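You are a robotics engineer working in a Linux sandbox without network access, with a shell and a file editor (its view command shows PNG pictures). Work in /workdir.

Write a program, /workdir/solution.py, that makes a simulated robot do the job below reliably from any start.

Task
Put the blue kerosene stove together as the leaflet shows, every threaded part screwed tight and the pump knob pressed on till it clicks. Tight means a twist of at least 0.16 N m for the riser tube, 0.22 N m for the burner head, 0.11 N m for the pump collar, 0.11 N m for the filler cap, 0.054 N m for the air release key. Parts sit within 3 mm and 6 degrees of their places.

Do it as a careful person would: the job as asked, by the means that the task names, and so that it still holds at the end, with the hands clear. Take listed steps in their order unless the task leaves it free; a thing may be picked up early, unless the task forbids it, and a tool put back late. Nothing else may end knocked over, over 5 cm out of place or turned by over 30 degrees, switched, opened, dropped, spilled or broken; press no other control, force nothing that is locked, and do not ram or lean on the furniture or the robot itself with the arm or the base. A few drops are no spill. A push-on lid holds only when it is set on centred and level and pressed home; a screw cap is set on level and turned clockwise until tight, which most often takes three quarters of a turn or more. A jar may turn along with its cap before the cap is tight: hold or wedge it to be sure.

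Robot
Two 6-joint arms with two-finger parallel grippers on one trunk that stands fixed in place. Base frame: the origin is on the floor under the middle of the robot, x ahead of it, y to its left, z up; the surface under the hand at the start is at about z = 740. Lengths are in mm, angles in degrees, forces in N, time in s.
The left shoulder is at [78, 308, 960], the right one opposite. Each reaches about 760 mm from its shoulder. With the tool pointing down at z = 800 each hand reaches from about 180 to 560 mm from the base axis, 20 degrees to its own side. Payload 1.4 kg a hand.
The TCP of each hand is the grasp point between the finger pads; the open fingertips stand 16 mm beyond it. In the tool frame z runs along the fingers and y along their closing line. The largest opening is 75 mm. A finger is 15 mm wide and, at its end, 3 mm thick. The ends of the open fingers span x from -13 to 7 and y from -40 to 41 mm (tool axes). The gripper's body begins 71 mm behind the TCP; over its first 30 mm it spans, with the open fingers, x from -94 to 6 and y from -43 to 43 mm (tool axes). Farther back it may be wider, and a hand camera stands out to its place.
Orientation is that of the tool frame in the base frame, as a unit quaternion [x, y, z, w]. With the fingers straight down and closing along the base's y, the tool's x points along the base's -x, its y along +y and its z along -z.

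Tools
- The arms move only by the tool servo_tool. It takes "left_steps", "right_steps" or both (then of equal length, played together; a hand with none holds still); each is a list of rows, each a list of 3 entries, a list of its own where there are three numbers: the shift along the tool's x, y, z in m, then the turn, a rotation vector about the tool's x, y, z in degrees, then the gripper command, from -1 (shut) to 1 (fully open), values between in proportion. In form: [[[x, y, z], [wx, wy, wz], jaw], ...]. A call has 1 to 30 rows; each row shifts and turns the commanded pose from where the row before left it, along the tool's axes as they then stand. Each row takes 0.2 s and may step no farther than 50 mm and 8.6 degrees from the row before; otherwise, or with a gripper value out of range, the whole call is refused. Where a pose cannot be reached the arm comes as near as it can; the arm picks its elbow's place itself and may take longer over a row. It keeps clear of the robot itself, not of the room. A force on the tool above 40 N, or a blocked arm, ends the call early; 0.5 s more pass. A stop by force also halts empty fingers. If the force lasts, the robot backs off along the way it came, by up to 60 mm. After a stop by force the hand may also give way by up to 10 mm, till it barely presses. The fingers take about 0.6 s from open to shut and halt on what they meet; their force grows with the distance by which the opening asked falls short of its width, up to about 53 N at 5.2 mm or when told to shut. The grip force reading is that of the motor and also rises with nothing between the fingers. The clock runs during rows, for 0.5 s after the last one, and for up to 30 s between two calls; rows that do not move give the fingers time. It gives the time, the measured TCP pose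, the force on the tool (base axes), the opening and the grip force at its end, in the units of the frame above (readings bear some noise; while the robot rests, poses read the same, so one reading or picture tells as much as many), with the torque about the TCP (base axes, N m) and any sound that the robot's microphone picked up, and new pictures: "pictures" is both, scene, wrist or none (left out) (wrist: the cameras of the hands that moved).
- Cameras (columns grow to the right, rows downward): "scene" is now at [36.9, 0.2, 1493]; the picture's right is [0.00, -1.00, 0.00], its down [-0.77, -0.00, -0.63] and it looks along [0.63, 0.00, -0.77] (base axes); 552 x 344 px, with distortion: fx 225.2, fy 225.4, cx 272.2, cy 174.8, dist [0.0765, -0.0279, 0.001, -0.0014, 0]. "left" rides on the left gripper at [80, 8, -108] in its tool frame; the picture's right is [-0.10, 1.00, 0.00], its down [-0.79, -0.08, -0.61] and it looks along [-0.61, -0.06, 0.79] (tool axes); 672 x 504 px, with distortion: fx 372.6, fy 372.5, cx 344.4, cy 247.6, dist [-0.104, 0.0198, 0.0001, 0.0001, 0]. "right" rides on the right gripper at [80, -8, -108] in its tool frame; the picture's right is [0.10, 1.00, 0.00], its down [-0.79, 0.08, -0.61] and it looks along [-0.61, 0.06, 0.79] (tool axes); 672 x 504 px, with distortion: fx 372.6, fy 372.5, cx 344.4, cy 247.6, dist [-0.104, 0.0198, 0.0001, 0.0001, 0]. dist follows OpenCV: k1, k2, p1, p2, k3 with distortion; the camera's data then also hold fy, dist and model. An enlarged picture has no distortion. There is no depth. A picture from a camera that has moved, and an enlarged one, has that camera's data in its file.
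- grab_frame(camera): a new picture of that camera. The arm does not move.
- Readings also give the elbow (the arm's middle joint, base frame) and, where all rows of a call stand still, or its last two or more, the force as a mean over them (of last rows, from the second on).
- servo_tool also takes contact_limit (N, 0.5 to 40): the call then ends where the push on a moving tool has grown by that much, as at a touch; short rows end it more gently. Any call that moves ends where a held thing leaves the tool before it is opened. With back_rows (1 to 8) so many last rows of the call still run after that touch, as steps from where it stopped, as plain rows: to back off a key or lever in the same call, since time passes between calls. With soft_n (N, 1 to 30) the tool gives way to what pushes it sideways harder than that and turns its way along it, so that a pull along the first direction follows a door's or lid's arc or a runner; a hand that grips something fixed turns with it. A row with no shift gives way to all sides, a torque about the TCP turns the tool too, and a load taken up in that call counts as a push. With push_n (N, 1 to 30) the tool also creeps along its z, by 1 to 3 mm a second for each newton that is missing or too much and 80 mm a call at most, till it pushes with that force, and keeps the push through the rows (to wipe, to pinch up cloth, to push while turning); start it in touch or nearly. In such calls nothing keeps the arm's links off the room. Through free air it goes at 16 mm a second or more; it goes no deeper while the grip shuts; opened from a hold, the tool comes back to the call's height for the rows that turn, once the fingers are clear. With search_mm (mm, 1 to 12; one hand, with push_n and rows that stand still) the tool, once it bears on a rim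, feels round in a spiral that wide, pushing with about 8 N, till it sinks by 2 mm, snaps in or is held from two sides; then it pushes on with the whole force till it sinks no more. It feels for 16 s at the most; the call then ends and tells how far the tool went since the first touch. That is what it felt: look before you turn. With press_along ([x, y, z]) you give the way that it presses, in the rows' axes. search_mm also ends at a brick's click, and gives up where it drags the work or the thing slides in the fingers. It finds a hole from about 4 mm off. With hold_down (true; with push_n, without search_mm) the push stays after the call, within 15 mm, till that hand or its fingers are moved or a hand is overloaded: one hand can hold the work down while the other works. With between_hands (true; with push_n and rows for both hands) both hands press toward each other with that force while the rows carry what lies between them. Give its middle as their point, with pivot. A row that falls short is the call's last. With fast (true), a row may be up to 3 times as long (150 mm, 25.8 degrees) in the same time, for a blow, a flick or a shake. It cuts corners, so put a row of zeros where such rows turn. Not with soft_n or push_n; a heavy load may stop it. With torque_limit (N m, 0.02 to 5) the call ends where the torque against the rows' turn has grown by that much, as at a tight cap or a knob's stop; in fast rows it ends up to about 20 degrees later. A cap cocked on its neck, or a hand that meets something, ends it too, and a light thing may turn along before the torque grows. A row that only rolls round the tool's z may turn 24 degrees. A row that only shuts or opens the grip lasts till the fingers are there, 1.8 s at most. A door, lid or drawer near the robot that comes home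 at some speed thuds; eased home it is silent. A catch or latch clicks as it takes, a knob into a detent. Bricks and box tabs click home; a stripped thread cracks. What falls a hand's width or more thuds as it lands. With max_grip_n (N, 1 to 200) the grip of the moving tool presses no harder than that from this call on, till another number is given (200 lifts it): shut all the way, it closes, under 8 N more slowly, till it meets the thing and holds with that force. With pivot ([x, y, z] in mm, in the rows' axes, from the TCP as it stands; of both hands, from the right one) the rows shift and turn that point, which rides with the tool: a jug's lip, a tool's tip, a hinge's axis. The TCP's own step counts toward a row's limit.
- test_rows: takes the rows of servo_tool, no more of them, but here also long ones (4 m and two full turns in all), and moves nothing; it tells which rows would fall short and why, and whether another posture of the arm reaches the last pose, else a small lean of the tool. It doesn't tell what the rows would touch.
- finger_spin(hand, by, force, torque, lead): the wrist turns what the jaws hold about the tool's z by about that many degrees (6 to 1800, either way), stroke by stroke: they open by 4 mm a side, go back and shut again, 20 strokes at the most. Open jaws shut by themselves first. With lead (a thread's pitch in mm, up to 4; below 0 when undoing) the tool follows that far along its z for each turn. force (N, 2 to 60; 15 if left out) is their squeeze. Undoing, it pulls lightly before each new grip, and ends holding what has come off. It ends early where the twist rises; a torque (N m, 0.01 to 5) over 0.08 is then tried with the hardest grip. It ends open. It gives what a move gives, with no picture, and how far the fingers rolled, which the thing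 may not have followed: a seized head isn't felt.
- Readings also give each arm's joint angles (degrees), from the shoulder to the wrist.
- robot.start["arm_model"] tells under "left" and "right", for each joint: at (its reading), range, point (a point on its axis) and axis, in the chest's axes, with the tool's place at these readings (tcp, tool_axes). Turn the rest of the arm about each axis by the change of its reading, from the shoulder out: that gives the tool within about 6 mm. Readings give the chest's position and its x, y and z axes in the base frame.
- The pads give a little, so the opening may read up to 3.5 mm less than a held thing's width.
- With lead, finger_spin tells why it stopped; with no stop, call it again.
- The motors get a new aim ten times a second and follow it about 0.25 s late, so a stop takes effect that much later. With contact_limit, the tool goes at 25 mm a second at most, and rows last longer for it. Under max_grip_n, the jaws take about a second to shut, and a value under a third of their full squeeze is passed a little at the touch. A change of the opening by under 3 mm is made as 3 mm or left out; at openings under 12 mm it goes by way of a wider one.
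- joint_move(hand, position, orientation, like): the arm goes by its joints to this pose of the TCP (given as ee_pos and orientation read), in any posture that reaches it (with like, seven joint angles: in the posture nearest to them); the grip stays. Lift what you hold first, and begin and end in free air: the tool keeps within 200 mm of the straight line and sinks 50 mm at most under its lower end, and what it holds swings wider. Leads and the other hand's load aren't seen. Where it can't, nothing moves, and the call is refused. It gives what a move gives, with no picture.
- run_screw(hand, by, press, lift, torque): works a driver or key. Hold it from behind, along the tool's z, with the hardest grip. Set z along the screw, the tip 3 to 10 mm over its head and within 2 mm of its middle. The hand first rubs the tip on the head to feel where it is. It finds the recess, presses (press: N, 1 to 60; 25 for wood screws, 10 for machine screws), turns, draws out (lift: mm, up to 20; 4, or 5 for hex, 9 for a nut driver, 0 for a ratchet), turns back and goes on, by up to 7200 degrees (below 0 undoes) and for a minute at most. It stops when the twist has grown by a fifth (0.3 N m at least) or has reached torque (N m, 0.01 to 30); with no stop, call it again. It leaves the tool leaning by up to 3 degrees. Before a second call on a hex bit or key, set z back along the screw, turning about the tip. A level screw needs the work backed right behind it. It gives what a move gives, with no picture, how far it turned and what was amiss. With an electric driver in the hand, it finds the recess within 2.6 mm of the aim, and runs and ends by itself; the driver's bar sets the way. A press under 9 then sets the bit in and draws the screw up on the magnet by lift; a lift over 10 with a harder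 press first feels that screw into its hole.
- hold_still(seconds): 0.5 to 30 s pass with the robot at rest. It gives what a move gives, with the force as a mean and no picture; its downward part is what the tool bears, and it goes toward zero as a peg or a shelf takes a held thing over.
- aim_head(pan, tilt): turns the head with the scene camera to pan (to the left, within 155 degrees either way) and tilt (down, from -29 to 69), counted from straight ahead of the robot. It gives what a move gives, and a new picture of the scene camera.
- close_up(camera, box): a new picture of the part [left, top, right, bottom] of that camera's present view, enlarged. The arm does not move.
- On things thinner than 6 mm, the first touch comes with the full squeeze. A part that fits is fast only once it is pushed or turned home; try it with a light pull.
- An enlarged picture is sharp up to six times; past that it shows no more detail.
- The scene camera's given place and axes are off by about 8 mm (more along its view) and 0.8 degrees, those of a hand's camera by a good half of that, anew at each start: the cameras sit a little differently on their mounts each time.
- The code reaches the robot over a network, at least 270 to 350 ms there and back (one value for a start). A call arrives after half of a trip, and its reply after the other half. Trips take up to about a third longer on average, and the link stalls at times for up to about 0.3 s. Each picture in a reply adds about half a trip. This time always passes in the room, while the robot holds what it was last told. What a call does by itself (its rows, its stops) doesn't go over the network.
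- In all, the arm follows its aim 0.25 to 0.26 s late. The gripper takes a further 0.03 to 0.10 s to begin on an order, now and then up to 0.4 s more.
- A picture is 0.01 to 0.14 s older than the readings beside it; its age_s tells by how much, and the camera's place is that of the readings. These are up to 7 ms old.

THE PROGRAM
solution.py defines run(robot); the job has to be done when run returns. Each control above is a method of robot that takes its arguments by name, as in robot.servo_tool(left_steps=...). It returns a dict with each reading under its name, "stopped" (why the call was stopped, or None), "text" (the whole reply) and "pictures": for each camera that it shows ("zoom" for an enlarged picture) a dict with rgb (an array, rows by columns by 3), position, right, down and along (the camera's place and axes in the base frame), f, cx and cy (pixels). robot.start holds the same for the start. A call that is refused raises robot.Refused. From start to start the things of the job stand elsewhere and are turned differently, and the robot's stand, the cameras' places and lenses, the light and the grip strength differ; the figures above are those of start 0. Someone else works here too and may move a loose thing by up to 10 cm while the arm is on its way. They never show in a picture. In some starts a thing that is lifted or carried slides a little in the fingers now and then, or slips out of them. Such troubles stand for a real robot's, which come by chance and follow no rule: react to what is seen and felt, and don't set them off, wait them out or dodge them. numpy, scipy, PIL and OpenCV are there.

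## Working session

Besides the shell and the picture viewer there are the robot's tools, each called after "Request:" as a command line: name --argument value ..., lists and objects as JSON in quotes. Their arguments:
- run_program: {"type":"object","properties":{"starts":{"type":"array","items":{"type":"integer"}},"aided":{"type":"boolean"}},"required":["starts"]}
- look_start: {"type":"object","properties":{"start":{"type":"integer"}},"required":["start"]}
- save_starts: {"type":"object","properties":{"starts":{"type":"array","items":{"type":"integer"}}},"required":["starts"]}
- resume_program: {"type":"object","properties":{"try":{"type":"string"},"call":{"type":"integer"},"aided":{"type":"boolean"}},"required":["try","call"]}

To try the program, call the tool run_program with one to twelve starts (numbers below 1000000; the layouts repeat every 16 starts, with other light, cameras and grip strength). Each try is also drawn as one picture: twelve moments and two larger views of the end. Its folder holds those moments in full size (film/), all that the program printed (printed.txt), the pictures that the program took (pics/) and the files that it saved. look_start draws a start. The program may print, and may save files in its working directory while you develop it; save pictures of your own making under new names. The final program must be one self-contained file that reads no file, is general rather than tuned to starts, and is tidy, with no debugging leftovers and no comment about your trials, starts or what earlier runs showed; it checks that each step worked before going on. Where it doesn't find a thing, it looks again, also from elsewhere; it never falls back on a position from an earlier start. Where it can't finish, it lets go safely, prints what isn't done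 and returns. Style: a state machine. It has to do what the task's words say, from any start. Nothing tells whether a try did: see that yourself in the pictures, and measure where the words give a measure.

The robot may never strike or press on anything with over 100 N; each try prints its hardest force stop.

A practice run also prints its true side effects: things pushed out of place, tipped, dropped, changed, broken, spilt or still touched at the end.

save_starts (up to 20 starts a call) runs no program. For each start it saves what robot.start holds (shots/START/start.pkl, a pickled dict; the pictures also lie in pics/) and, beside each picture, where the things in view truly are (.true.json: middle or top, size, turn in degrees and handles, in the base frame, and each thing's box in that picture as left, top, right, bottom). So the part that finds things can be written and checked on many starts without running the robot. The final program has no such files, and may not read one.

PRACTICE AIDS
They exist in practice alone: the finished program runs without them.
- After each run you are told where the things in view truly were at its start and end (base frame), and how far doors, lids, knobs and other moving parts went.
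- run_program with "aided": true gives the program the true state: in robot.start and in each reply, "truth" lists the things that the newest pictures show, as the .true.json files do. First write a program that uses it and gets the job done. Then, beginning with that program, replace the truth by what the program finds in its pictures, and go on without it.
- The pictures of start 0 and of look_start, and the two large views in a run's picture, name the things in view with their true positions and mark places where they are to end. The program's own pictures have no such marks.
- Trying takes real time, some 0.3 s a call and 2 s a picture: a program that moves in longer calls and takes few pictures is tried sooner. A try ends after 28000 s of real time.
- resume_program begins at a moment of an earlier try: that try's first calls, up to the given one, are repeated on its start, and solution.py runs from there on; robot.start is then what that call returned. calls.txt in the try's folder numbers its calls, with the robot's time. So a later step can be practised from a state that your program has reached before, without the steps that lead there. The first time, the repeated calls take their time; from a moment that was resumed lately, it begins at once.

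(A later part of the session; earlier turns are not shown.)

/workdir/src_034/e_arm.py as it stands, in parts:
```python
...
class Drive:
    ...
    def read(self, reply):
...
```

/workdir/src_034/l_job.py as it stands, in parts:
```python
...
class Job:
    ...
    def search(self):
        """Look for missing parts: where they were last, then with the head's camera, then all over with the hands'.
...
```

```bash
cd /workdir && cat > kv2.py <<'E'
import re,glob,sys,numpy as np
P={'air release key':((164.3,-30.2),7.2,3,2.5),'riser tube':((0,0),9,4,2.5),'burner head':((0,0),9,4.04,3.2),'filler cap':((164.3,-30.2),12,3,5),'pump collar':((164.3,30.2),11,3,3)}
for name,(c,h,th,ru) in P.items():
  rows=[]
  for f in sorted(glob.glob('runs/02[4-9]_start*/dev.txt')+glob.glob('runs/03[4-9]_start*/dev.txt')):
    L=open(f).read().split('\n'); cur=None; rec={}; tr=0
    for l in L:
        if '=====' in l: cur=l.split('===== ')[1].rsplit(' ',1)[0]
        if cur!=name: continue
        m=re.search(r' tip \S+ \S+ \[(.*?)\]',l)
        if m: low=np.array([float(x) for x in m[1].split()])[:2]
        m=re.search(r' try (\d)',l)
        if m: tr=int(m[1])
        m=re.search(r' (landed|settled|upright|wobbled) \[(.*?)\] \S+ \S+ \(T \[(.*?)\] (\S+)',l)
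        if m:
            if m[1]=='landed': rec={}
            rec[m[1]]=([float(x) for x in m[2].split()],np.array([float(x) for x in m[3].split()]),float(m[4]))
        if 'VERDICT' in l and 'landed' in rec and rec['landed'][0][2]<h+8:
            a=np.radians(-88); R=np.array([[np.cos(a),-np.sin(a)],[np.sin(a),np.cos(a)]])
            o=R@(rec['landed'][1]-c); way=-low
            last=rec.get('wobbled',rec['upright'])
            thr=0.3*h+0.7*th-1.2; drop=max(0.45*(h-th),2.6)
            rel=last[0][2]<rec['landed'][0][2]-drop
            rows.append((f[5:17],tr,l.split()[-3][0]+l.split()[-1][0],o@way,way[0]*o[1]-way[1]*o[0],rec['landed'][0][2],last[0][2],rel,rec['landed'][0][2]<thr))
  print(name)
  for r in rows:
    if r[2]=='TT' and not r[7] or r[2]=='TF': print('   ',r[:3],np.round(r[3:7],1),r[7:])
  for v in ('TT','FF'):
    A=np.array([r[3:5] for r in rows if r[2]==v and r[1] in (0,3)])
    if len(A): print(v,len(A),'along',np.sort(A[:,0]).round(1)[np.linspace(0,len(A)-1,min(len(A),12)).astype(int)],'across',np.sort(A[:,1]).round(1)[np.linspace(0,len(A)-1,min(len(A),12)).astype(int)])
E
python3 kv2.py
```

```text
air release key
    ('024_start496', 0, 'TF') [-5.2  0.2  6.8  4.8] (False, False)
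    ('029_start542', 0, 'TF') [-3.8 -0.3  8.6  5.8] (True, False)
    ('034_start561', 0, 'TF') [-8.8  2.1  3.9  2.7] (False, False)
TT 51 along [-7.9 -7.1 -6.7 -6.5 -6.3 -6.2 -6.  -6.  -5.5 -5.2 -4.5 -3.4] across [-1.4 -0.6 -0.4 -0.3 -0.   0.2  0.4  0.7  1.   1.2  1.6  1.9]
FF 5 along [-7.9 -7.5 -7.1 -7.  -6.1] across [-0.3  0.1  0.7  1.5  2.7]
riser tube
TT 61 along [-10.1  -9.1  -8.6  -8.3  -8.2  -8.   -7.7  -7.4  -7.1  -6.9  -6.6  -4.5] across [-2.9 -2.2 -2.  -1.5 -1.4 -1.1 -1.  -0.8 -0.7 -0.2  0.3  1.4]
burner head
    ('024_start500', 6, 'TF') [-12.4  -1.    1.2   0.8] (False, True)
TT 59 along [-9.8 -8.5 -8.1 -7.7 -7.3 -7.  -6.9 -6.7 -6.5 -6.2 -6.  -4.7] across [-2.4 -1.8 -1.5 -1.4 -1.  -0.9 -0.9 -0.7 -0.3 -0.2  0.4  1.9]
FF 4 along [-15.5 -15.2 -11.2  -6.7] across [-3.1 -0.7  0.2  2.3]
filler cap
TT 57 along [-11.1 -10.6 -10.1  -9.7  -9.5  -9.4  -9.3  -9.2  -9.   -8.8  -8.5  -7.8] across [-2.3 -0.5 -0.3  0.   0.2  0.6  0.7  1.   1.1  1.3  1.7  2.4]
FF 4 along [-18.6 -10.   -8.5  -5.2] across [0.6 1.1 1.5 4.8]
pump collar
    ('029_start527', 0, 'TF') [-4.5  0.1  9.5  1.3] (True, False)
    ('034_start553', 0, 'TF') [-8.6  0.6 10.3  1.1] (True, False)
    ('034_start561', 0, 'TF') [-7.3  2.3  9.2  0.9] (True, False)
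TT 52 along [-8.1 -7.  -6.6 -6.4 -5.9 -5.8 -5.6 -5.5 -5.3 -5.2 -4.6 -3.6] across [-1.3 -0.6 -0.3 -0.2  0.1  0.3  0.4  0.5  0.8  1.   1.2  1.9]
FF 2 along [-6.1 -5.8] across [0.4 0.5]
```

```bash
cd /workdir && wc -l mock.py && grep -n "def \|rake\|push" mock.py | cut -c1-220; cat fuzz.py; cat src/a_geom.py | sed -n 1,98p | grep -n "def \|^[A-Z]" 
```

```text
102 mock.py
9:    def __init__(s,n):
19:    def step(s,h,jaw):
55:    def servo_tool(s,fast=False,**k):
83:    def finger_spin(s,**k): return s.servo_tool()
84:    def test_rows(s,**k): return {"text":"","pictures":{}}
85:    def joint_move(s,hand,position,orientation,like=None):
87:    def picture(s,camera,box=None):
97:    def aim_head(s,pan,tilt): s.head=pan,tilt; return dict(s.r,pictures={'scene':s.picture('scene')})
98:    def grab_frame(s,camera): return {'pictures':{camera:s.picture(camera)}}
99:    def close_up(s,camera,box): return {'pictures':{'zoom':s.picture(camera,box)}}
"python3 fuzz.py FIRST LAST: mixed layouts, a mover and slips on the mock"
import sys; A=sys.argv[1:]; sys.argv=sys.argv[:1]
import shutil,io,contextlib,traceback
exec(open('/workdir/mock.py').read())
JIT=float(os.environ.get("JIT",12))
def clear_of(t,others,gap):
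    return all(gap_between(np.c_[t.posts[:,:2],np.full(len(t.posts),TABLE),t.posts[:,3]],o.posts)>gap for o in others if o is not t)
class Fuzz(Mock):
    def __init__(s,n):
        super().__init__(n); R=s.R=np.random.default_rng(n); s.events=[]
        for _ in range(200):
            a,b,c=(Mock(int(k)) for k in R.integers(0,16,3))
            def jit(f,d=12,y=6): return nudged(f,np.r_[R.normal(0,d,2),0,0,0,R.normal(0,y)])
            s.tank.set(jit(a.tank.frame,JIT,JIT/4)); rk=jit(b.things[1].frame,10,4)
            s.things=[s.tank,Thing(RACK,rk),Thing(PLUNGER,rk@RACK_PLUNGER)]+[Thing(LEG,rk@l) for l in RACK_LEGS]
            loose=[Thing(k,jit((b if k in(RING,FILLER_CAP) else c).things[6+i].frame,8,20)) for i,k in enumerate(LOOSE_KINDS)]
            if R.random()<.5:
                i,j=R.choice([i for i,k in enumerate(LOOSE_KINDS) if k not in(RING,FILLER_CAP)],2,replace=False)
                loose[i].local,loose[j].local=loose[j].local,loose[i].local
            if all(clear_of(t,loose+s.things,12) for t in loose) and clear_of(s.tank,s.things,25): break
        s.things+=loose; s.moves=int(R.integers(0,3)); s.slips=[0,0,.1,.2][R.integers(4)]; s.grips=0; s.seen=set()
    def step(s,h,jaw):
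        had=s.held[h]; super().step(h,jaw); R=s.R
        if s.held[h] and not had and s.held[h][0] is not s.tank:
            t=s.held[h][0]
            if t.z0<TABLE+15 and R.random()<s.slips and len(s.events)<5:
                ways=[k.angle for k in t.kind.ways]; SLIPS[:]=[(t.kind.name,R.uniform(8,60),int(R.choice(ways)),R.normal(0,18,2),R.uniform(0,360))]
                if t.kind in(LEG,PLUNGER) and R.random()<.6: SLIPS[0]=(t.kind.name,10,'rack')
                s.events.append(('slip',round(s.t),t.kind.name,SLIPS[0][2]))
        if had and not s.held[h]:
            t=had[0]
            if t is not s.tank and abs(t.place[2]-TABLE)<1:
                for _ in range(30):
                    if clear_of(t,[o for o in s.things if o.place[2]<TABLE+20],-3): break
                    t.set(shifted(t.frame,np.r_[R.normal(0,12,2),0]))
    def grab_frame(s,camera):
        R=s.R
        if s.moves and camera in SIDES and not s.held[camera] and s.t>45:
            P=apply(s.T[camera],(0,0,60)); t=min(s.things[6:],key=lambda t:norm(t.middle-P))
            if norm(t.middle-P)<35 and abs(t.place[2]-TABLE)<1 and R.random()<(.5 if s.t<80 else .1):
                f=t.frame; s.moves-=1
                for _ in range(50):
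                    t.set(nudged(f,np.r_[R.uniform(40,100)*toward(R.uniform(0,360))[:2],0,0,0,R.uniform(-30,30)]))
                    if clear_of(t,s.things,15) and 260<t.place[0]<800 and abs(t.place[1])<540: s.events.append(('moved',round(s.t),t.kind.name,t.place[:2].round().tolist())); break
                else: t.set(f)
        return super().grab_frame(camera)
src=open('/workdir/solution.py').read().replace('for _ in range(4):\n        try:\n            try: job.run()','for _ in range(1):\n        try:\n            try: job.run()')
for n in range(int(A[0]),int(A[-1])+1):
    d=f'/workdir/runs/mock_start{n}'; os.system(f'rm -rf {d}'); os.makedirs(d); os.chdir(d); SLIPS[:]=[]; m=Fuzz(n); t=time.process_time(); open('solution.py','w').write(src)
    out=io.StringIO()
    with contextlib.redirect_stdout(out),contextlib.redirect_stderr(io.StringIO()):
        try: runpy.run_path('solution.py')['run'](m)
        except BaseException: print('CRASH',traceback.format_exc()[-300:])
    L=out.getvalue().strip().split('\n'); ok=L[-1].startswith('The stove')
    if ok: shutil.rmtree('p'); os.remove('log.pkl')
    print(n,'OK ' if ok else 'BAD',round(m.t),'s cpu',round(time.process_time()-t),m.events,dict(Counter(l[9:] for l in L if l.startswith('Setback'))),'' if ok else L[-1][:60],'TB' if 'Traceback' in open('dev.txt').read() else '',flush=True)
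17:UP = np.array([0.0, 0.0, 1.0])
18:TOOL_DOWN = np.diag([-1.0, 1.0, -1.0])
21:def vec(*values):
25:def norm(v):
29:def unit(v):
33:def wrap(angle, period=360.0):
37:def heading(v):
41:def toward(angle):
45:def turn(rotation_vector):
49:def turn_of(matrix):
53:def pose(position=(0, 0, 0), rotation=None):
61:def flat_pose(position, yaw=0.0):
65:def inverse(frame):
69:def apply(frame, points):
73:def shifted(frame, offset):
77:def nudged(frame, twist, centre=None):
84:def twist_between(start, end):
88:def yaw_of(frame):
92:def lean_of(frame):
96:def tool_axes(yaw, pitch=0.0, roll=0.0):
```

```bash
cd /workdir && sed -n 1,102p mock.py | cut -c1-260; sed -n 88,98p src/a_geom.py; grep -h BAD fz0.txt fz1.txt | cut -c1-330
```

```text
"kinematic stand-in for the robot with drawn pictures, to catch slips of the pen before a real run"
import sys,os,pickle,json,glob,runpy,time; sys.path[:0]=['/workdir','/workdir/src']
from l_job import *
class Refused(Exception): pass
COL=np.array([(40,45,55),(110,84,60),(45,75,125),(125,98,42),(130,128,120),(150,150,150),(40,38,36),(170,50,42),(50,50,48),(12,12,12),(70,50,40)],np.float32)
SLIPS=eval(os.environ.get('SLIPS','[]'))
class Mock:
    Refused=Refused
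    def __init__(s,n):
        s.start=pickle.load(open(f'/workdir/shots/{n%16}/start.pkl','rb')); s.t=0; s.pics=0; tr={}
        for f in glob.glob(f'/workdir/shots/{n%16}/pics/*.true.json'): tr.update({t['name']:t for t in json.load(open(f))['things']})
        t=tr['stove tank']; s.tank=Thing(TANK,standing([*(vec(*t['centre'])-68.3*toward(t['yaw']))[:2],t['yaw']]))
        t=tr['stove leg rack']; rk=flat_pose(vec(*t['centre'][:2],740)-12.4*toward(t['yaw']+90),t['yaw'])
        s.things=[s.tank,Thing(RACK,rk),Thing(PLUNGER,rk@RACK_PLUNGER)]+[Thing(LEG,rk@l) for l in RACK_LEGS]
        for k in LOOSE_KINDS:
            t=tr.get(k.name,dict(centre=(450,-420),yaw=0)); s.things.append(Thing(k,flat_pose((*t['centre'][:2],740),t['yaw'])))
        s.r={k:v for k,v in s.start.items() if k!='pictures'}; s.T={h:read_pose(s.start,h) for h in SIDES}
        s.mount={h:inverse(s.T[h])@View(s.start['pictures'][h]).told for h in SIDES}; s.held={h:None for h in SIDES}; s.head=(0,50.7); s.spin=0; s.dropped=None; s.was={h:75 for h in SIDES}
    def step(s,h,jaw):
        T=s.T[h]; w=37.5*(jaw+1)
        if s.held[h] and s.held[h][0] is not s.tank:
            t=s.held[h][0]; key=next((k for k in SLIPS if k[0] in t.kind.name),None)
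            if key and t.place[2]>t.z0+key[1]:
                SLIPS.remove(key); s.held[h]=None; print('MOCK slip',key,file=sys.stderr)
                if key[2]=='rack': t.set(t.f0)
                else:
                    way=next(k for k in t.kind.ways if k.angle==key[2]); t.set(standing([*(t.middle[:2]+key[3]),key[4]]),way)
                s.dropped=h
        if s.held[h] and w>s.held[h][2]:
            t=s.held[h][0]; s.held[h]=None; on=False
            for seat in SEATS:
                F=s.tank.frame@seat.local
                if seat.kind is t.kind and norm(F[:3,3]-t.place)<14: t.set(flat_pose(F[:3,3],yaw_of(t.frame))); on=True
            if t is s.tank: t.set(standing([*t.place[:2],yaw_of(t.frame)]))
            elif not on: t.lay(t.frame)
        if w>1: s.dropped=None
        if not s.held[h] and w<1 and s.dropped!=h:
            P=apply(T,(0,0,8)); c=[(norm(apply(t.frame,f[:3,3])-P)+(0 if abs((t.frame@f)[:3,1]@T[:3,1])>.95 else 50),t,wd) for t in s.things for f,wd in t.kind.holds]
            c+=[(norm(apply(s.tank.frame,p)-P),s.tank,w_) for p,w_ in ((SOCKETS[1][:3,3]-12*UP,17.5),(BARREL-7*UP,23))]
            d,t,wd=min(c,key=lambda x:x[0])
            if d<(30 if t is s.tank else 9) and s.was[h]>1:
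                if t is not s.tank: t.f0=t.frame; t.set(t.frame@t.kind.rest,t.kind.upright); t.z0=t.place[2]
                s.held[h]=(t,inverse(T)@t.frame,wd)
            else:
                tip=apply(T,(0,0,15))
                for t in s.things[2:]:
                    if tip[2]<t.place[2]+t.kind.height and norm((tip-t.place)[:2])<t.kind.radius+3: t.set(shifted(t.frame,unit((t.place-tip)*(1,1,0))*(t.kind.radius+3-norm((tip-t.place)[:2]))))
        s.was[h]=w
        if s.held[h]:
            t,g,w=s.held[h]
            if s.grip<5: s.held[h]=(t,inverse(T)@t.frame,w)
            elif t is not s.tank or h=='left': t.set(T@g)
            w-=1.5
        s.r[h+'_grip_width']=w
    def servo_tool(s,fast=False,**k):
        n=0; s.r.pop('heard',None); s.grip=k.get('max_grip_n',getattr(s,'grip',200)); s.cam=getattr(s,'cam',False)
        for h,sg in SIDES.items():
            if len(k.get(h+'_steps',[]))>30: raise Refused('long')
            for sh,w,j in k.get(h+'_steps',[]):
                m=3 if fast else 1
                if norm(sh)>.05*m or norm(w)>8.6*m or abs(j)>1: raise Refused(str((sh,w,j)))
                s.C=getattr(s,'C',dict(s.T)); s.C[h]=s.C[h]@pose(np.array(sh)*1000,turn(w)); n=len(k[h+'_steps'])
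                B=vec(59.9,300*sg-.1,960.1); q=joints_for(B,s.T[h],True); o=joints_for(B,s.C[h],True)-vec(0,0,-.5,.3,0,0)
                if s.held[h] and s.held[h][0] is s.tank: q=o
                else: q=np.clip(q,o-USUAL_FRICTION,o+USUAL_FRICTION)
                t=s.held[h] and s.held[h][0]
                if t and t is not s.tank and j==-1:
                    seat=min((x for x in SEATS if x.kind is t.kind),key=lambda x:norm((s.tank.frame@x.local)[:3,3]-t.place)); F=s.tank.frame@seat.local
                    if norm((F[:3,3]-t.place)[:2])<15:
                        foot=apply(tool_at(B,q),s.held[h][1][:3,3]); floor=F[2,3]+(seat.turns/360 if seat.threaded else 0)
                        if t.kind is KNOB and foot[2]<floor-20: s.r['heard']='click'
                        if foot[2]<floor: q=joints_for(B,shifted(tool_at(B,q),(floor-foot[2])*UP),True)
                        d=(F[:3,3]-foot)*(1,1,0)
                        if foot[2]<F[2,3]+(37 if t.kind is COLLAR else seat.entry)-1 and norm(d)>2.5: q=joints_for(B,shifted(tool_at(B,q),d-2.5*unit(d)),True)
                        t.spin=getattr(t,'spin',0)+max(q[5]-joints_for(B,s.T[h],True)[5],0)
                        if t.spin>(700 if t.kind is RISER else seat.turns) and seat.threaded: q[5]=min(q[5],max(joints_for(B,s.T[h],True)[5],o[5]-(3.5 if s.grip<100 else 6))); s.cam=t.kind is KEY
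                s.T[h]=tool_at(B,q); s.r[h+'_wrist_torque']=list(-s.T[h][:3,2]*(o-q)[5]*.16); s.step(h,j)
                if s.cam and j==-1: s.r[h+'_grip_width']=9
                if j>-1: s.cam=False
            q=joints_for(vec(59.9,300*sg-.1,960.1),s.T[h],True)*[-sg,1,1,1,sg,-sg]+[0,0,0,0,90,0]
            s.r[h+'_joint angles']=list(np.insert(q,2,0)); s.r[h+'_ee_pos']=list(s.T[h][:3,3]); s.r[h+'_orientation']=list(Rotation.from_matrix(s.T[h][:3,:3]).as_quat())
        s.t+=.85+.2*n; assert s.t<4500; s.r['time_s']=round(s.t,1); s.r["left_wrist_force"]=s.r["right_wrist_force"]=[0,0,0]; s.r["stopped"]=None; s.r['text']=''; return dict(s.r)
    def finger_spin(s,**k): return s.servo_tool()
    def test_rows(s,**k): return {"text":"","pictures":{}}
    def joint_move(s,hand,position,orientation,like=None):
        s.C=getattr(s,'C',dict(s.T)); s.C[hand]=s.T[hand]=pose(position,Rotation.from_quat(orientation).as_matrix()); return s.servo_tool()
    def picture(s,camera,box=None):
        s.t+=.5; s.pics+=1; p=dict(s.start['pictures'][camera])
        F=s.T[camera]@s.mount[camera] if camera in SIDES else pose(p['position'],turn([0,0,s.head[0]])@turn([0,s.head[1],0])@np.array([[0,0,1],[-1,0,0],[0,-1,0]]))
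        p.update(position=F[:3,3],right=F[:3,0],down=F[:3,1],along=F[:3,2]); H,W=p['rgb'].shape[:2]
        if box:
            m=W/(box[2]-box[0]); p.update(f=p['f']*m,fy=p['f']*m,cx=(p['cx']-box[0])*m,cy=(p['cy']-box[1])*m,dist=[0]*5)
        v=View(p); rays=v.rays(np.stack(np.meshgrid(np.arange(W),np.arange(H)),-1))
        d,m=cast([(t.kind.shapes,t.frame) for t in s.things]+([(gripper_shapes(s.r[camera+'_grip_width']),s.T[camera])] if camera in SIDES else []),v.eye,rays,TABLE)
        P=(rays*np.minimum(d,3000)[:,None]).reshape(H,W,3); n=unit(np.cross(np.gradient(P,axis=0),np.gradient(P,axis=1)))
        p['rgb']=np.clip(COL[m].reshape(H,W,3)*(0.8+0.3*n@unit(vec(-.3,.4,1)))[...,None],0,255).astype(np.uint8); return p
    def aim_head(s,pan,tilt): s.head=pan,tilt; return dict(s.r,pictures={'scene':s.picture('scene')})
    def grab_frame(s,camera): return {'pictures':{camera:s.picture(camera)}}
    def close_up(s,camera,box): return {'pictures':{'zoom':s.picture(camera,box)}}
for n in map(int,sys.argv[1:]):
    d=f'/workdir/runs/mock_start{n}'; os.system(f'rm -rf {d}'); os.makedirs(d); os.chdir(d); m=Mock(n); t=time.process_time()
    runpy.run_path('/workdir/solution.py')['run'](m); sys.stdout=sys.__stdout__; print(n,'sim',round(m.t),'pics',m.pics,'cpu',round(time.process_time()-t),'MB',__import__('resource').getrusage(0).ru_maxrss//1000)
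def yaw_of(frame):
    return heading(frame[:3, 0])


def lean_of(frame):
    return math.degrees(math.acos(np.clip(frame[2, 2], -1, 1)))


def tool_axes(yaw, pitch=0.0, roll=0.0):
    """Fingers down, looking along yaw, then tipped forward by pitch and rolled."""
    return turn([0, 0, yaw]) @ turn([0, -pitch, 0]) @ TOOL_DOWN @ turn([0, 0, roll])
1007 BAD 1145 s cpu 133 [('slip', 203, 'filler cap', 154), ('moved', 306, 'filler cap', [391.0, -483.0]), ('slip', 573, 'inner burner cap', 0), ('slip', 1098, 'pump plunger', 93)] {'the filler cap has slipped in the fingers': 1, 'the inner burner cap has slipped in the fingers': 1, 'the pump plunger has slipped in the fingers': 
1009 BAD 1922 s cpu 408 [('slip', 601, 'leg', 'rack'), ('slip', 662, 'leg', 'rack'), ('slip', 724, 'leg', 90)] {'the leg has slipped in the fingers': 3, 'the leg is not where it was': 8} Not done: leg, pot ring, filler cap, air release key, pump p 
1016 BAD 1241 s cpu 120 [('slip', 1038, 'air release key', 63), ('slip', 1199, 'pump plunger', 93)] {'the air release key does not go in': 1, 'the fingers stand at 0.0 mm instead of 4.2': 1, 'the pump plunger has slipped in the fingers': 1, 'the pump plunger is out of reach': 8} Not done: pump plunger, pump collar, pump knob 
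1018 BAD 712 s cpu 91 [('slip', 142, 'filler cap', 101)] {'the filler cap has slipped in the fingers': 1, 'the filler cap is out of reach': 9} Not done: filler cap, air release key, pump plunger, pump co 
1032 BAD 123 s cpu 20 [] {'there is no way to bring the tank within reach': 9} Not done: riser tube, priming cup, burner head, inner burner 
1035 BAD 123 s cpu 17 [] {'there is no way to bring the tank within reach': 9} Not done: riser tube, priming cup, burner head, inner burner 
```

```bash
cd /workdir && for f in runs/02[0-9]_start*/printed.txt runs/034_start*/printed.txt; do if grep -q "slipped\|stand at" $f; then echo "$(dirname $f | cut -c6-): $(grep -v '^[0-9]*s c' $f | grep 'Setback\|Not done\|put tog' | sed 's/Setback: the //; s/ has slipped in the fingers/ SLIP/' | uniq -c | sed 's/^ *1 //; s/^ *//' | tr '\n' ';' | cut -c1-300)"; fi; done; ls -d runs/02[0-9]_start* runs/034_start* | wc -l
```

```text
021_start323: 3 fingers stand at 0.0 mm instead of 24;Not done: pot ring, pump plunger, pump collar, pump knob;pump collar is not where it was;pump collar does not go in;
021_start324: fingers stand at 0.0 mm instead of 33;fingers have lost the burner head;
021_start325: fingers stand at 13.4 mm instead of 4.2;fingers have lost the filler cap;Not done: filler cap, air release key, pump plunger, pump collar, pump knob;2 fingers have lost the pump collar;Not done: pump collar, pump knob;The stove is put together.;
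021_start327: fingers stand at 13.7 mm instead of 4.2;pump collar does not go in;
021_start328: fingers stand at 13.1 mm instead of 4.2;
021_start329: 2 fingers have lost the filler cap;Not done: filler cap, air release key, pump plunger, pump collar, pump knob;pump collar does not go in;fingers stand at 0.0 mm instead of 32;pump collar is nowhere in sight;Not done: pump collar, pump knob;The stove is put together.;
021_start330: fingers stand at 0.0 mm instead of 41.4;fingers have lost the burner head;
022_start400: fingers stand at 0.0 mm instead of 36.5;5 leg is nowhere in sight;Not done: leg, pot ring, filler cap, air release key, pump plunger, pump collar, pump knob;The stove is put together.;
022_start401: fingers stand at 0.0 mm instead of 41.4;fingers have lost the burner head;burner head is not on the stove;4 burner head is nowhere in sight;
022_start403: fingers stand at 0.0 mm instead of 41.4;6 fingers stand at 0.0 mm instead of 25.4;Not done: riser tube, priming cup, burner head, inner burner cap, outer burner cap, leg, leg, leg, pot ring, filler cap, air release key, pump plunger, pump collar, pump knob;7 leg is out of reach;Not done: leg, leg, l
022_start409: 2 fingers stand at 0.0 mm instead of 50;outer burner cap is not where it was;6 outer burner cap is nowhere in sight;Not done: outer burner cap, leg, leg, leg, pot ring, filler cap, air release key, pump plunger, pump collar, pump knob;fingers stand at 0.0 mm instead of 36.5;leg does not show in the 
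022_start414: fingers stand at 6.5 mm instead of 25.4;priming cup does not slide down;priming cup is not on the stove;
023_start400: 3 leg SLIP;fingers have missed the leg;7 leg is out of reach;Not done: leg, pot ring, pump plunger;The stove is put together.;
023_start402: priming cup is not where it was;priming cup SLIP;
023_start410: 2 pump plunger SLIP;3 leg SLIP;fingers have missed the leg;2 leg is not where it seemed to be;leg SLIP;leg does not go in;leg does not slide down;The stove is put together.;
023_start413: riser tube SLIP;The stove is put together.;
024_start501: pump collar SLIP;9 leg does not go in;Not done: leg, leg, leg, pot ring, filler cap, air release key, pump plunger, pump collar, pump knob;filler cap SLIP;fingers have missed the filler cap;
024_start503: riser tube SLIP;fingers have missed the burner head;5 leg does not slide down;leg does not go in;The stove is put together.;
024_start506: filler cap SLIP;The stove is put together.;
025_start510: priming cup SLIP;pot ring SLIP;3 Setback: nowhere in sight: pot ring;Not done: pot ring, filler cap, air release key, pump plunger, pump collar, pump knob;The stove is put together.;
025_start512: outer burner cap does not go in;pot ring SLIP;fingers have missed the pot ring;filler cap SLIP;The stove is put together.;
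025_start517: leg SLIP;2 fingers have missed the filler cap;The stove is put together.;
026_start527: 5 pump knob is not where it was;pump collar SLIP;The stove is put together.;
026_start531: 2 leg SLIP;2 leg is not where it seemed to be;The stove is put together.;
027_start520: pot ring SLIP;fingers have lost the air release key;fingers have lost the pump collar;The stove is put together.;
027_start529: burner head does not go in;pot ring SLIP;The stove is put together.;
027_start531: filler cap SLIP;pump plunger does not go in;The stove is put together.;
027_start532: fingers have missed the pot ring;2 pot ring SLIP;fingers have missed the pot ring;pot ring does not sit well;Not done: pot ring, filler cap, air release key, pump plunger, pump collar, pump knob;The stove is put together.;
027_start534: pump collar is not where it was;leg SLIP;2 pot ring SLIP;pump collar does not go in;The stove is put together.;
028_start527: riser tube SLIP;8 riser tube does not get down to the table;Not done: riser tube, priming cup, burner head, inner burner cap, outer burner cap, leg, leg, leg, pot ring, filler cap, air release key, pump plunger, pump collar, pump knob;
029_start542: filler cap SLIP;fingers have missed the air release key;pump knob SLIP;The stove is put together.;
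029_start546: pot ring SLIP;The stove is put together.;
034_start542: riser tube SLIP;inner burner cap is not where it was;outer burner cap SLIP;fingers have missed the pot ring;The stove is put together.;
114
```

```bash
cd /workdir; wc -l src/*.py; cat src/a_geom.py; cat src/b_vision.py
```

```text
    98 src/a_geom.py
   326 src/b_vision.py
   260 src/c_models.py
   147 src/c_search.py
    58 src/d_chain.py
   184 src/e_arm.py
    51 src/f_belief.py
   226 src/g_bench.py
   251 src/h_hand.py
   323 src/i_plans.py
   193 src/j_skills.py
   415 src/k_fitting.py
   413 src/l_job.py
  2945 total
import math
from collections import Counter
from functools import cached_property, lru_cache
from itertools import islice, product

import cv2
import numpy as np
from scipy.linalg import block_diag
from scipy.spatial.transform import Rotation
from devtap import DEV  # dev


# ---------------------------------------------------------------------------
# Rigid-body helpers (millimetres; degrees unless a name says otherwise)
# ---------------------------------------------------------------------------

UP = np.array([0.0, 0.0, 1.0])
TOOL_DOWN = np.diag([-1.0, 1.0, -1.0])


def vec(*values):
    return np.array(values, float)


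def norm(v):
    return float(np.linalg.norm(v))


def unit(v):
    return v / (np.linalg.norm(v, axis=-1, keepdims=True) + 1e-12)


def wrap(angle, period=360.0):
    return (angle + period / 2) % period - period / 2


def heading(v):
    return math.degrees(math.atan2(v[1], v[0]))


def toward(angle):
    return vec(math.cos(math.radians(angle)), math.sin(math.radians(angle)), 0)


def turn(rotation_vector):
    return cv2.Rodrigues(np.radians(np.asarray(rotation_vector, float)))[0]


def turn_of(matrix):
    return np.degrees(Rotation.from_matrix(matrix).as_rotvec())


def pose(position=(0, 0, 0), rotation=None):
    matrix = np.eye(4)
    matrix[:3, 3] = position
    if rotation is not None:
        matrix[:3, :3] = rotation
    return matrix


def flat_pose(position, yaw=0.0):
    return pose(position, turn([0, 0, yaw]))


def inverse(frame):
    return pose(-frame[:3, :3].T @ frame[:3, 3], frame[:3, :3].T)


def apply(frame, points):
    return np.asarray(points, float) @ frame[:3, :3].T + frame[:3, 3]


def shifted(frame, offset):
    return pose(frame[:3, 3] + offset, frame[:3, :3])


def nudged(frame, twist, centre=None):
    """The frame moved by twist (shift, rotation vector), turning about centre."""
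    centre = frame[:3, 3] if centre is None else centre
    rotation = turn(twist[3:])
    return pose(centre + twist[:3] + rotation @ (frame[:3, 3] - centre), rotation @ frame[:3, :3])


def twist_between(start, end):
    return np.r_[end[:3, 3] - start[:3, 3], turn_of(end[:3, :3] @ start[:3, :3].T)]


def yaw_of(frame):
    return heading(frame[:3, 0])


def lean_of(frame):
    return math.degrees(math.acos(np.clip(frame[2, 2], -1, 1)))


def tool_axes(yaw, pitch=0.0, roll=0.0):
    """Fingers down, looking along yaw, then tipped forward by pitch and rolled."""
    return turn([0, 0, yaw]) @ turn([0, -pitch, 0]) @ TOOL_DOWN @ turn([0, 0, roll])
from a_geom import *


# ---------------------------------------------------------------------------
# Pictures, solid models, and fitting the edges of a model to a picture
# ---------------------------------------------------------------------------

NOTHING, WOOD, BLUE, BRASS, STEEL, MIRROR, BLACK, RED, GREY, HOLE, DARK_WOOD = range(11)
# By material, how its tone (log red/green, log green/blue, log brightness) differs from the table's.
TONES = np.array([(np.nan, np.nan, np.nan), (0, 0, 0), (-0.8, -0.75, -0.1), (0, 0.5, 0), (-0.22, -0.25, 0.3),
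                  (np.nan, np.nan, np.nan), (-0.18, -0.22, -0.9), (0.9, -0.15, -0.1), (-0.22, -0.26, -0.6),
                  (np.nan, np.nan, -1.8), (0.07, -0.09, -0.5)])
TONE_WEIGHTS = vec(1, 1, 0.05)


def tones_of(colours):
    red, green, blue = np.moveaxis(np.log(colours + 4), -1, 0)
    return np.stack([red - green, green - blue, (red + green + blue) / 3], -1)


def ramp(values, low, high):
    return np.clip((values - low) / (high - low), 0, 1)


def sample(image, pixels):
    grid = np.asarray(pixels, np.float32).reshape(len(pixels), -1, 2)
    found = cv2.remap(image, grid, None, cv2.INTER_LINEAR, borderMode=cv2.BORDER_REPLICATE)
    return found.reshape(np.shape(pixels)[:-1] + image.shape[2:])


class View:
    """A picture with its lens; frame is the camera's pose (x right, y down, z along)."""

    def __init__(self, picture):
        self.rgb = picture['rgb']
        self.height, self.width = self.rgb.shape[:2]
        self.focal = vec(picture['f'], picture.get('fy', picture['f']))
        self.centre = vec(picture['cx'] - 0.5, picture['cy'] - 0.5)
        self.lens = np.array(picture.get('dist', np.zeros(5)), float)
        axes = np.c_[picture['right'], picture['down'], picture['along']]
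        self.told = pose(picture['position'], Rotation.from_matrix(axes).as_matrix())
        self.frame = self.told
        self.gripper = []
        self.smooth = cv2.GaussianBlur(self.rgb.astype(np.float32), (0, 0), 0.8)

    @property
    def eye(self):
        return self.frame[:3, 3]

    def project(self, points):
        local = (np.asarray(points, float) - self.eye) @ self.frame[:3, :3]
        depth = np.maximum(local[..., 2], 1.0)
        x, y = local[..., 0] / depth, local[..., 1] / depth
        k1, k2, p1, p2, _ = self.lens
        r2 = np.minimum(x * x + y * y, 2.6)
        gain = 1 + k1 * r2 + k2 * r2 * r2
        bent = np.stack([x * gain + 2 * p1 * x * y + p2 * (r2 + 2 * x * x),
                         y * gain + 2 * p2 * x * y + p1 * (r2 + 2 * y * y)], -1)
        return bent * self.focal + self.centre

    def rays(self, pixels):
        flat = ((np.asarray(pixels, float) - self.centre) / self.focal).reshape(-1, 1, 2)
        if self.lens.any():
            flat = cv2.undistortPoints(flat, np.eye(3), self.lens)
        flat = flat.reshape(-1, 2)
        return unit(np.c_[flat, np.ones(len(flat))]) @ self.frame[:3, :3].T

    def on_level(self, pixels, height):
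        rays = self.rays(pixels)
        return self.eye + rays * ((height - self.eye[2]) / np.minimum(rays[:, 2], -1e-3))[:, None]

    def holds(self, pixels, border=0):
        return ((pixels >= border) & (pixels <= vec(self.width, self.height) - 1 - border)).all(-1)

    @cached_property
    def likeness(self):
        """By material, how much each pixel looks like it."""
        tones = tones_of(self.smooth)
        table = tones[::3, ::3][(abs(tones[::3, ::3, :2] - (0.3, 0.35)) < (0.18, 0.2)).all(-1)]
        tones -= np.median(table, 0) if len(table) > 200 else vec(0.23, 0.28, 4.5)
        redder, yellower, brighter = np.moveaxis(tones, -1, 0)
        brass, blue = ramp(yellower + 0.2 * np.maximum(brighter, 0), 0.15, 0.3), ramp(-redder - yellower, 0.8, 1.05)
        red = ramp(redder, 0.35, 0.6) * (1 - brass)
        plain = ramp(-redder - yellower, 0.1, 0.22) * (1 - blue)
        return {WOOD: ramp(-np.hypot(redder, yellower), -0.13, -0.06), BRASS: brass, BLUE: blue, RED: red,
                BLACK: plain * ramp(-brighter, -0.1, 0.3), STEEL: plain * ramp(brighter, -0.5, -0.1),
                DARK_WOOD: ramp(redder - yellower, 0.03, 0.08) * (1 - red) * ramp(-brighter, -0.3, 0),
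                HOLE: ramp(-brighter, 0.1, 0.6)}


def spread(length, step):
    count = max(int(length / step), 1)
    return (np.arange(count) + 0.5) / count


class Lathe:
    """A turned shape about an upright axis. The profile (r, z) runs from the bottom outward, up and inward."""

    def __init__(self, profile, material, at=(0, 0, 0), rims=None):
        self.profile, self.material, self.at = np.array(profile, float), material, vec(*at)
        self.rims = range(len(profile)) if rims is None else rims
        low, high = self.profile[:, 1].min(), self.profile[:, 1].max()
        self.middle = self.at + UP * (low + high) / 2
        self.reach = math.hypot(self.profile[:, 0].max(), (high - low) / 2)
        self.corners = self.at + [r * toward(angle) + z * UP for r, z in profile for angle in range(0, 360, 30)]

    def edges(self, eye, step):
        """Points and directions of the rims and of the outline seen from eye."""
        eye = eye - self.at
        points, tangents = [np.zeros((0, 3))], [np.zeros((0, 3))]
        for r, z in self.profile[list(self.rims)]:
            if r > 0:
                angle = 2 * np.pi * spread(max(2 * np.pi * r, 16 * step), step)
                points.append(np.c_[r * np.cos(angle), r * np.sin(angle), np.full(len(angle), z)])
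                tangents.append(np.c_[-np.sin(angle), np.cos(angle), 0 * angle])
        for (r0, z0), (r1, z1) in zip(self.profile, self.profile[1:]):
            if z1 - z0 < 1.5:
                continue
            cosine = (r0 + (r1 - r0) * (eye[2] - z0) / (z1 - z0)) / max(math.hypot(*eye[:2]), 1e-6)
            for side in (-1, 1) if abs(cosine) < 1 else ():
                outward = toward(heading(eye) + side * math.degrees(math.acos(cosine)))
                start, run = outward * r0 + UP * z0, outward * (r1 - r0) + UP * (z1 - z0)
                along = spread(norm(run), step)
                points.append(start + along[:, None] * run)
                tangents.append(np.tile(unit(run), (len(along), 1)))
        return np.concatenate(points) + self.at, np.concatenate(tangents)

    def depth(self, eye, rays):
        eye = eye - self.at
        square, mixed, start = (rays[:, :2] ** 2).sum(1), rays[:, :2] @ eye[:2], eye[:2] @ eye[:2]
        nearest = np.full(len(rays), np.inf)
        for (r0, z0), (r1, z1) in zip(self.profile, self.profile[1:]):
            if abs(z1 - z0) < 1e-6:
                t = (z0 - eye[2]) / rays[:, 2]
                r2 = start + 2 * mixed * t + square * t * t
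                trials = [(t, (r2 >= min(r0, r1) ** 2) & (r2 <= max(r0, r1) ** 2))]
            else:
                slope = (r1 - r0) / (z1 - z0)
                base, growth = r0 + slope * (eye[2] - z0), slope * rays[:, 2]
                a, b = square - growth ** 2, mixed - base * growth
                root = np.sqrt(b * b - a * (start - base ** 2))
                trials = [(t, abs(eye[2] + t * rays[:, 2] - (z0 + z1) / 2) <= abs(z1 - z0) / 2)
                          for t in ((-b - root) / a, (-b + root) / a)]
            for t, hit in trials:
                nearest = np.where(hit & (t > 0) & (t < nearest), t, nearest)
        return nearest


class Loft:
    """A convex shape with flat faces between two rings of corners, anticlockwise seen from the top."""

    def __init__(self, bottom, top, material, uprights=True):
        self.bottom, self.top = np.array(bottom, float), np.array(top, float)
        self.material, self.uprights = material, uprights
        sides = unit(np.cross(np.roll(self.top, -1, 0) - self.top, self.top - self.bottom))
        axis = unit(np.cross(self.top, np.roll(self.top, -1, 0)).sum(0))
        self.normals = np.vstack([sides, axis, -axis])
        self.offsets = np.r_[(sides * self.top).sum(1), self.top[0] @ axis, -self.bottom[0] @ axis]
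        self.corners = np.vstack([self.bottom, self.top])
        self.middle = self.corners.mean(0)
        self.reach = np.linalg.norm(self.corners - self.middle, axis=1).max()

    def edges(self, eye, step):
        lines = [(ring[i - 1], ring[i]) for ring in (self.bottom, self.top) for i in range(len(ring))]
        lines += list(zip(self.bottom, self.top)) if self.uprights else []
        points, tangents = [], []
        for start, end in lines:
            along = spread(norm(end - start), step)
            points.append(start + along[:, None] * (end - start))
            tangents.append(np.tile(unit(end - start), (len(along), 1)))
        return np.concatenate(points), np.concatenate(tangents)

    def depth(self, eye, rays):
        closing = rays @ self.normals.T
        t = (self.offsets - self.normals @ eye) / closing
        enter, leave = np.where(closing < 0, t, 0).max(1), np.where(closing >= 0, t, np.inf).min(1)
        return np.where(enter < leave, enter, np.inf)


class Moved:
    """A shape in another pose."""

    def __init__(self, shape, frame):
        self.shape, self.frame, self.back = shape, frame, inverse(frame)
        self.material, self.middle, self.reach = shape.material, apply(frame, shape.middle), shape.reach
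        self.corners = apply(frame, shape.corners)

    def edges(self, eye, step):
        points, tangents = self.shape.edges(apply(self.back, eye), step)
        return apply(self.frame, points), tangents @ self.back[:3, :3]

    def depth(self, eye, rays):
        return self.shape.depth(apply(self.back, eye), rays @ self.frame[:3, :3])


def rectangle(x, y, z):
    return [(x[0], y[0], z), (x[1], y[0], z), (x[1], y[1], z), (x[0], y[1], z)]


def prism(outline, low, high, material, frame=np.eye(4), uprights=True):
    rings = (apply(frame, [(x, y, z) for x, y, *_ in outline]) for z in (low, high))
    return Loft(*rings, material, uprights)


def block(x, y, z, material, frame=np.eye(4)):
    return prism(rectangle(x, y, 0), z[0], z[1], material, frame)


def cast(scene, eye, rays, table):
    """Depth and material of what the rays meet first; scene is a list of (shapes, frame)."""
    with np.errstate(all='ignore'):
        depth = np.where(rays[:, 2] < 0, (table - eye[2]) / rays[:, 2], np.inf)
        material = np.where(np.isfinite(depth), WOOD, NOTHING)
        for shapes, frame in scene:
            local_eye, local_rays = apply(inverse(frame), eye), rays @ frame[:3, :3]
            for shape in shapes:
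                gap = shape.middle - local_eye
                near = np.flatnonzero(gap @ gap - (local_rays @ gap) ** 2 <= shape.reach ** 2)
                if len(near):
                    found = shape.depth(local_eye, local_rays[near])
                    closer = found < depth[near]
                    depth[near[closer]], material[near[closer]] = found[closer], shape.material
    return depth, material


class Edges:
    """The visible edge points of a body in one view, with how strongly the picture shows an edge beside each."""

    def __init__(self, view, shapes, frame, others, table, span, spacing=5.0):
        self.view = view
        eye = apply(inverse(frame), view.eye)
        parts = [s.edges(eye, max(spacing * norm(s.middle - eye) / view.focal[0], 0.3)) for s in shapes]
        local, tangents = (np.concatenate(column) for column in zip(*parts))
        points, tangents = apply(frame, local), tangents @ frame[:3, :3].T
        pixels = view.project(points)
        index = np.flatnonzero(view.holds(pixels, 3) & ((points - view.eye) @ view.frame[:3, 2] > 20))
        scene = [(shapes, frame)] + others
        sight = points[index] - view.eye
        depth, _ = cast(scene, view.eye, unit(sight), table - 0.5)
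        self.index = index = index[depth > np.linalg.norm(sight, axis=1) - 0.5]
        self.local, self.pixels = local[index], pixels[index]
        along = unit(view.project(points[index] + 0.2 * tangents[index]) - self.pixels)
        self.normals = np.c_[-along[:, 1], along[:, 0]]
        self.offsets = np.arange(-span, span + 0.01, 0.5 if span <= 8 else 1.0)
        self.strength = np.zeros((len(index), len(self.offsets)))
        self.outline = np.zeros(len(index), bool)
        if len(index):
            before, after = (cast(scene, view.eye, view.rays(self.pixels + side * self.normals), table)[1]
                             for side in (-1.5, 1.5))
            self.measure(along, before, after)

    def measure(self, along, before, after):
        line = self.pixels[:, None] + self.offsets[:, None] * self.normals[:, None]
        colours = sum(sample(self.view.smooth, line + shift * along[:, None]) for shift in (-1.5, 0, 1.5)) / 3
        step = self.offsets[1] - self.offsets[0]
        light = np.linalg.norm(colours, axis=2).mean(1, keepdims=True) + 25
        change = np.linalg.norm(np.gradient(colours, step, axis=1), axis=2) / light
        expected = np.nan_to_num(TONES[after] - TONES[before])
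        contrast = expected ** 2 @ TONE_WEIGHTS
        self.outline = contrast > 0.02
        share = (np.gradient(tones_of(colours), step, axis=1) * (expected * TONE_WEIGHTS)[:, None]).sum(2)
        share = np.maximum(share, 0) / np.maximum(contrast, 0.02)[:, None]
        directed = np.maximum(np.cbrt(change * share ** 2) * 0.7, 0.35 * change)
        self.strength = np.where(self.outline[:, None], directed, 0.5 * change)
        self.strength *= self.view.holds(line, 1)

    def shift(self, frame):
        """How far the points of the body at frame have moved across their edges, in pixels."""
        return ((self.view.project(apply(frame, self.local)) - self.pixels) * self.normals).sum(1)

    def targets(self, shift, blur):
        """Where each edge lies in the picture, looking about blur pixels around shift, and the trust in it."""
        window = np.exp(-0.5 * ((self.offsets - shift[:, None]) / blur) ** 2)
        peak = (self.strength * window).argmax(1)
        near = np.exp(-0.5 * ((self.offsets - self.offsets[peak, None]) / 1.5) ** 2) * self.strength ** 3 + 1e-15
        target = (near * self.offsets).sum(1) / near.sum(1)
        height = self.strength[np.arange(len(peak)), peak]
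        return target, height ** 2 / (height ** 2 + 0.04 ** 2) * np.exp(-0.5 * ((target - shift) / blur) ** 2)


class Fit:
    """Result of fitting a body: its frame, and how well each freedom is known.

    Support is the share of its outline that the pictures show, clarity the mean trust in all its edges;
    evidence grows with each edge that shows and falls with each that does not.
    """

    def __init__(self, frame, information, trust, outline):
        self.frame, self.information = frame, information
        self.support = (trust[outline] > 0.25).sum() / max(outline.sum(), 1)
        self.clarity, self.evidence = trust.sum() / max(len(trust), 1), (trust - 0.4).sum()
        self.count, self.trust, self.outline = outline.sum(), trust, outline  # dev


def fit_body(views, shapes, frame, doubt, reach, table, others=(), centre=None):
    """Move a body till its edges lie on those in the views.

    doubt holds the spread of the six freedoms about the first guess, reach is how far off it may be (mm).
    """
    first = frame
    centre = frame[:3, 3] if centre is None else centre
    prior = np.diag(1 / np.maximum(np.array(doubt, float), 1e-3) ** 2) if np.ndim(doubt) == 1 else np.linalg.inv(doubt)
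    scales = [view.focal[0] / norm(centre - view.eye) for view in views]
    steps = [nudged(np.eye(4), 0.01 * axis, centre) for axis in np.eye(6)]
    while True:
        last = reach * max(scales) < 5
        blurs = [max(reach * scale * 0.6, 2.0) for scale in scales]
        sets = [Edges(view, shapes, frame, [*view.gripper, *others], table, min(2.2 * blur + 1, 70), 5 if last else 7)
                for view, blur in zip(views, blurs)]
        for narrowing in (1.0, 0.85, 0.7, 0.6, 0.6):
            information, pull, trusts = np.zeros((6, 6)), np.zeros(6), [np.zeros(0)]
            for edges, blur in zip(sets, blurs):
                if not len(edges.pixels):
                    continue
                shift = edges.shift(frame)
                target, trust = edges.targets(shift, blur * narrowing)
                slopes = np.array([edges.shift(step @ frame) - shift for step in steps]).T / 0.01
                weight = trust * np.where(edges.outline, 1.0, 0.4) / (blur * narrowing) ** 2
                information += slopes.T @ (slopes * weight[:, None])
                pull += slopes.T @ (weight * (target - shift))
                trusts.append(trust)
            gone = twist_between(pose(centre), frame @ inverse(first) @ pose(centre))
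            frame = nudged(frame, np.linalg.solve(information + prior, pull - prior @ gone), centre)
        if last:
            return Fit(frame, information, np.concatenate(trusts), np.concatenate([edges.outline for edges in sets]))
        reach *= 0.4
```

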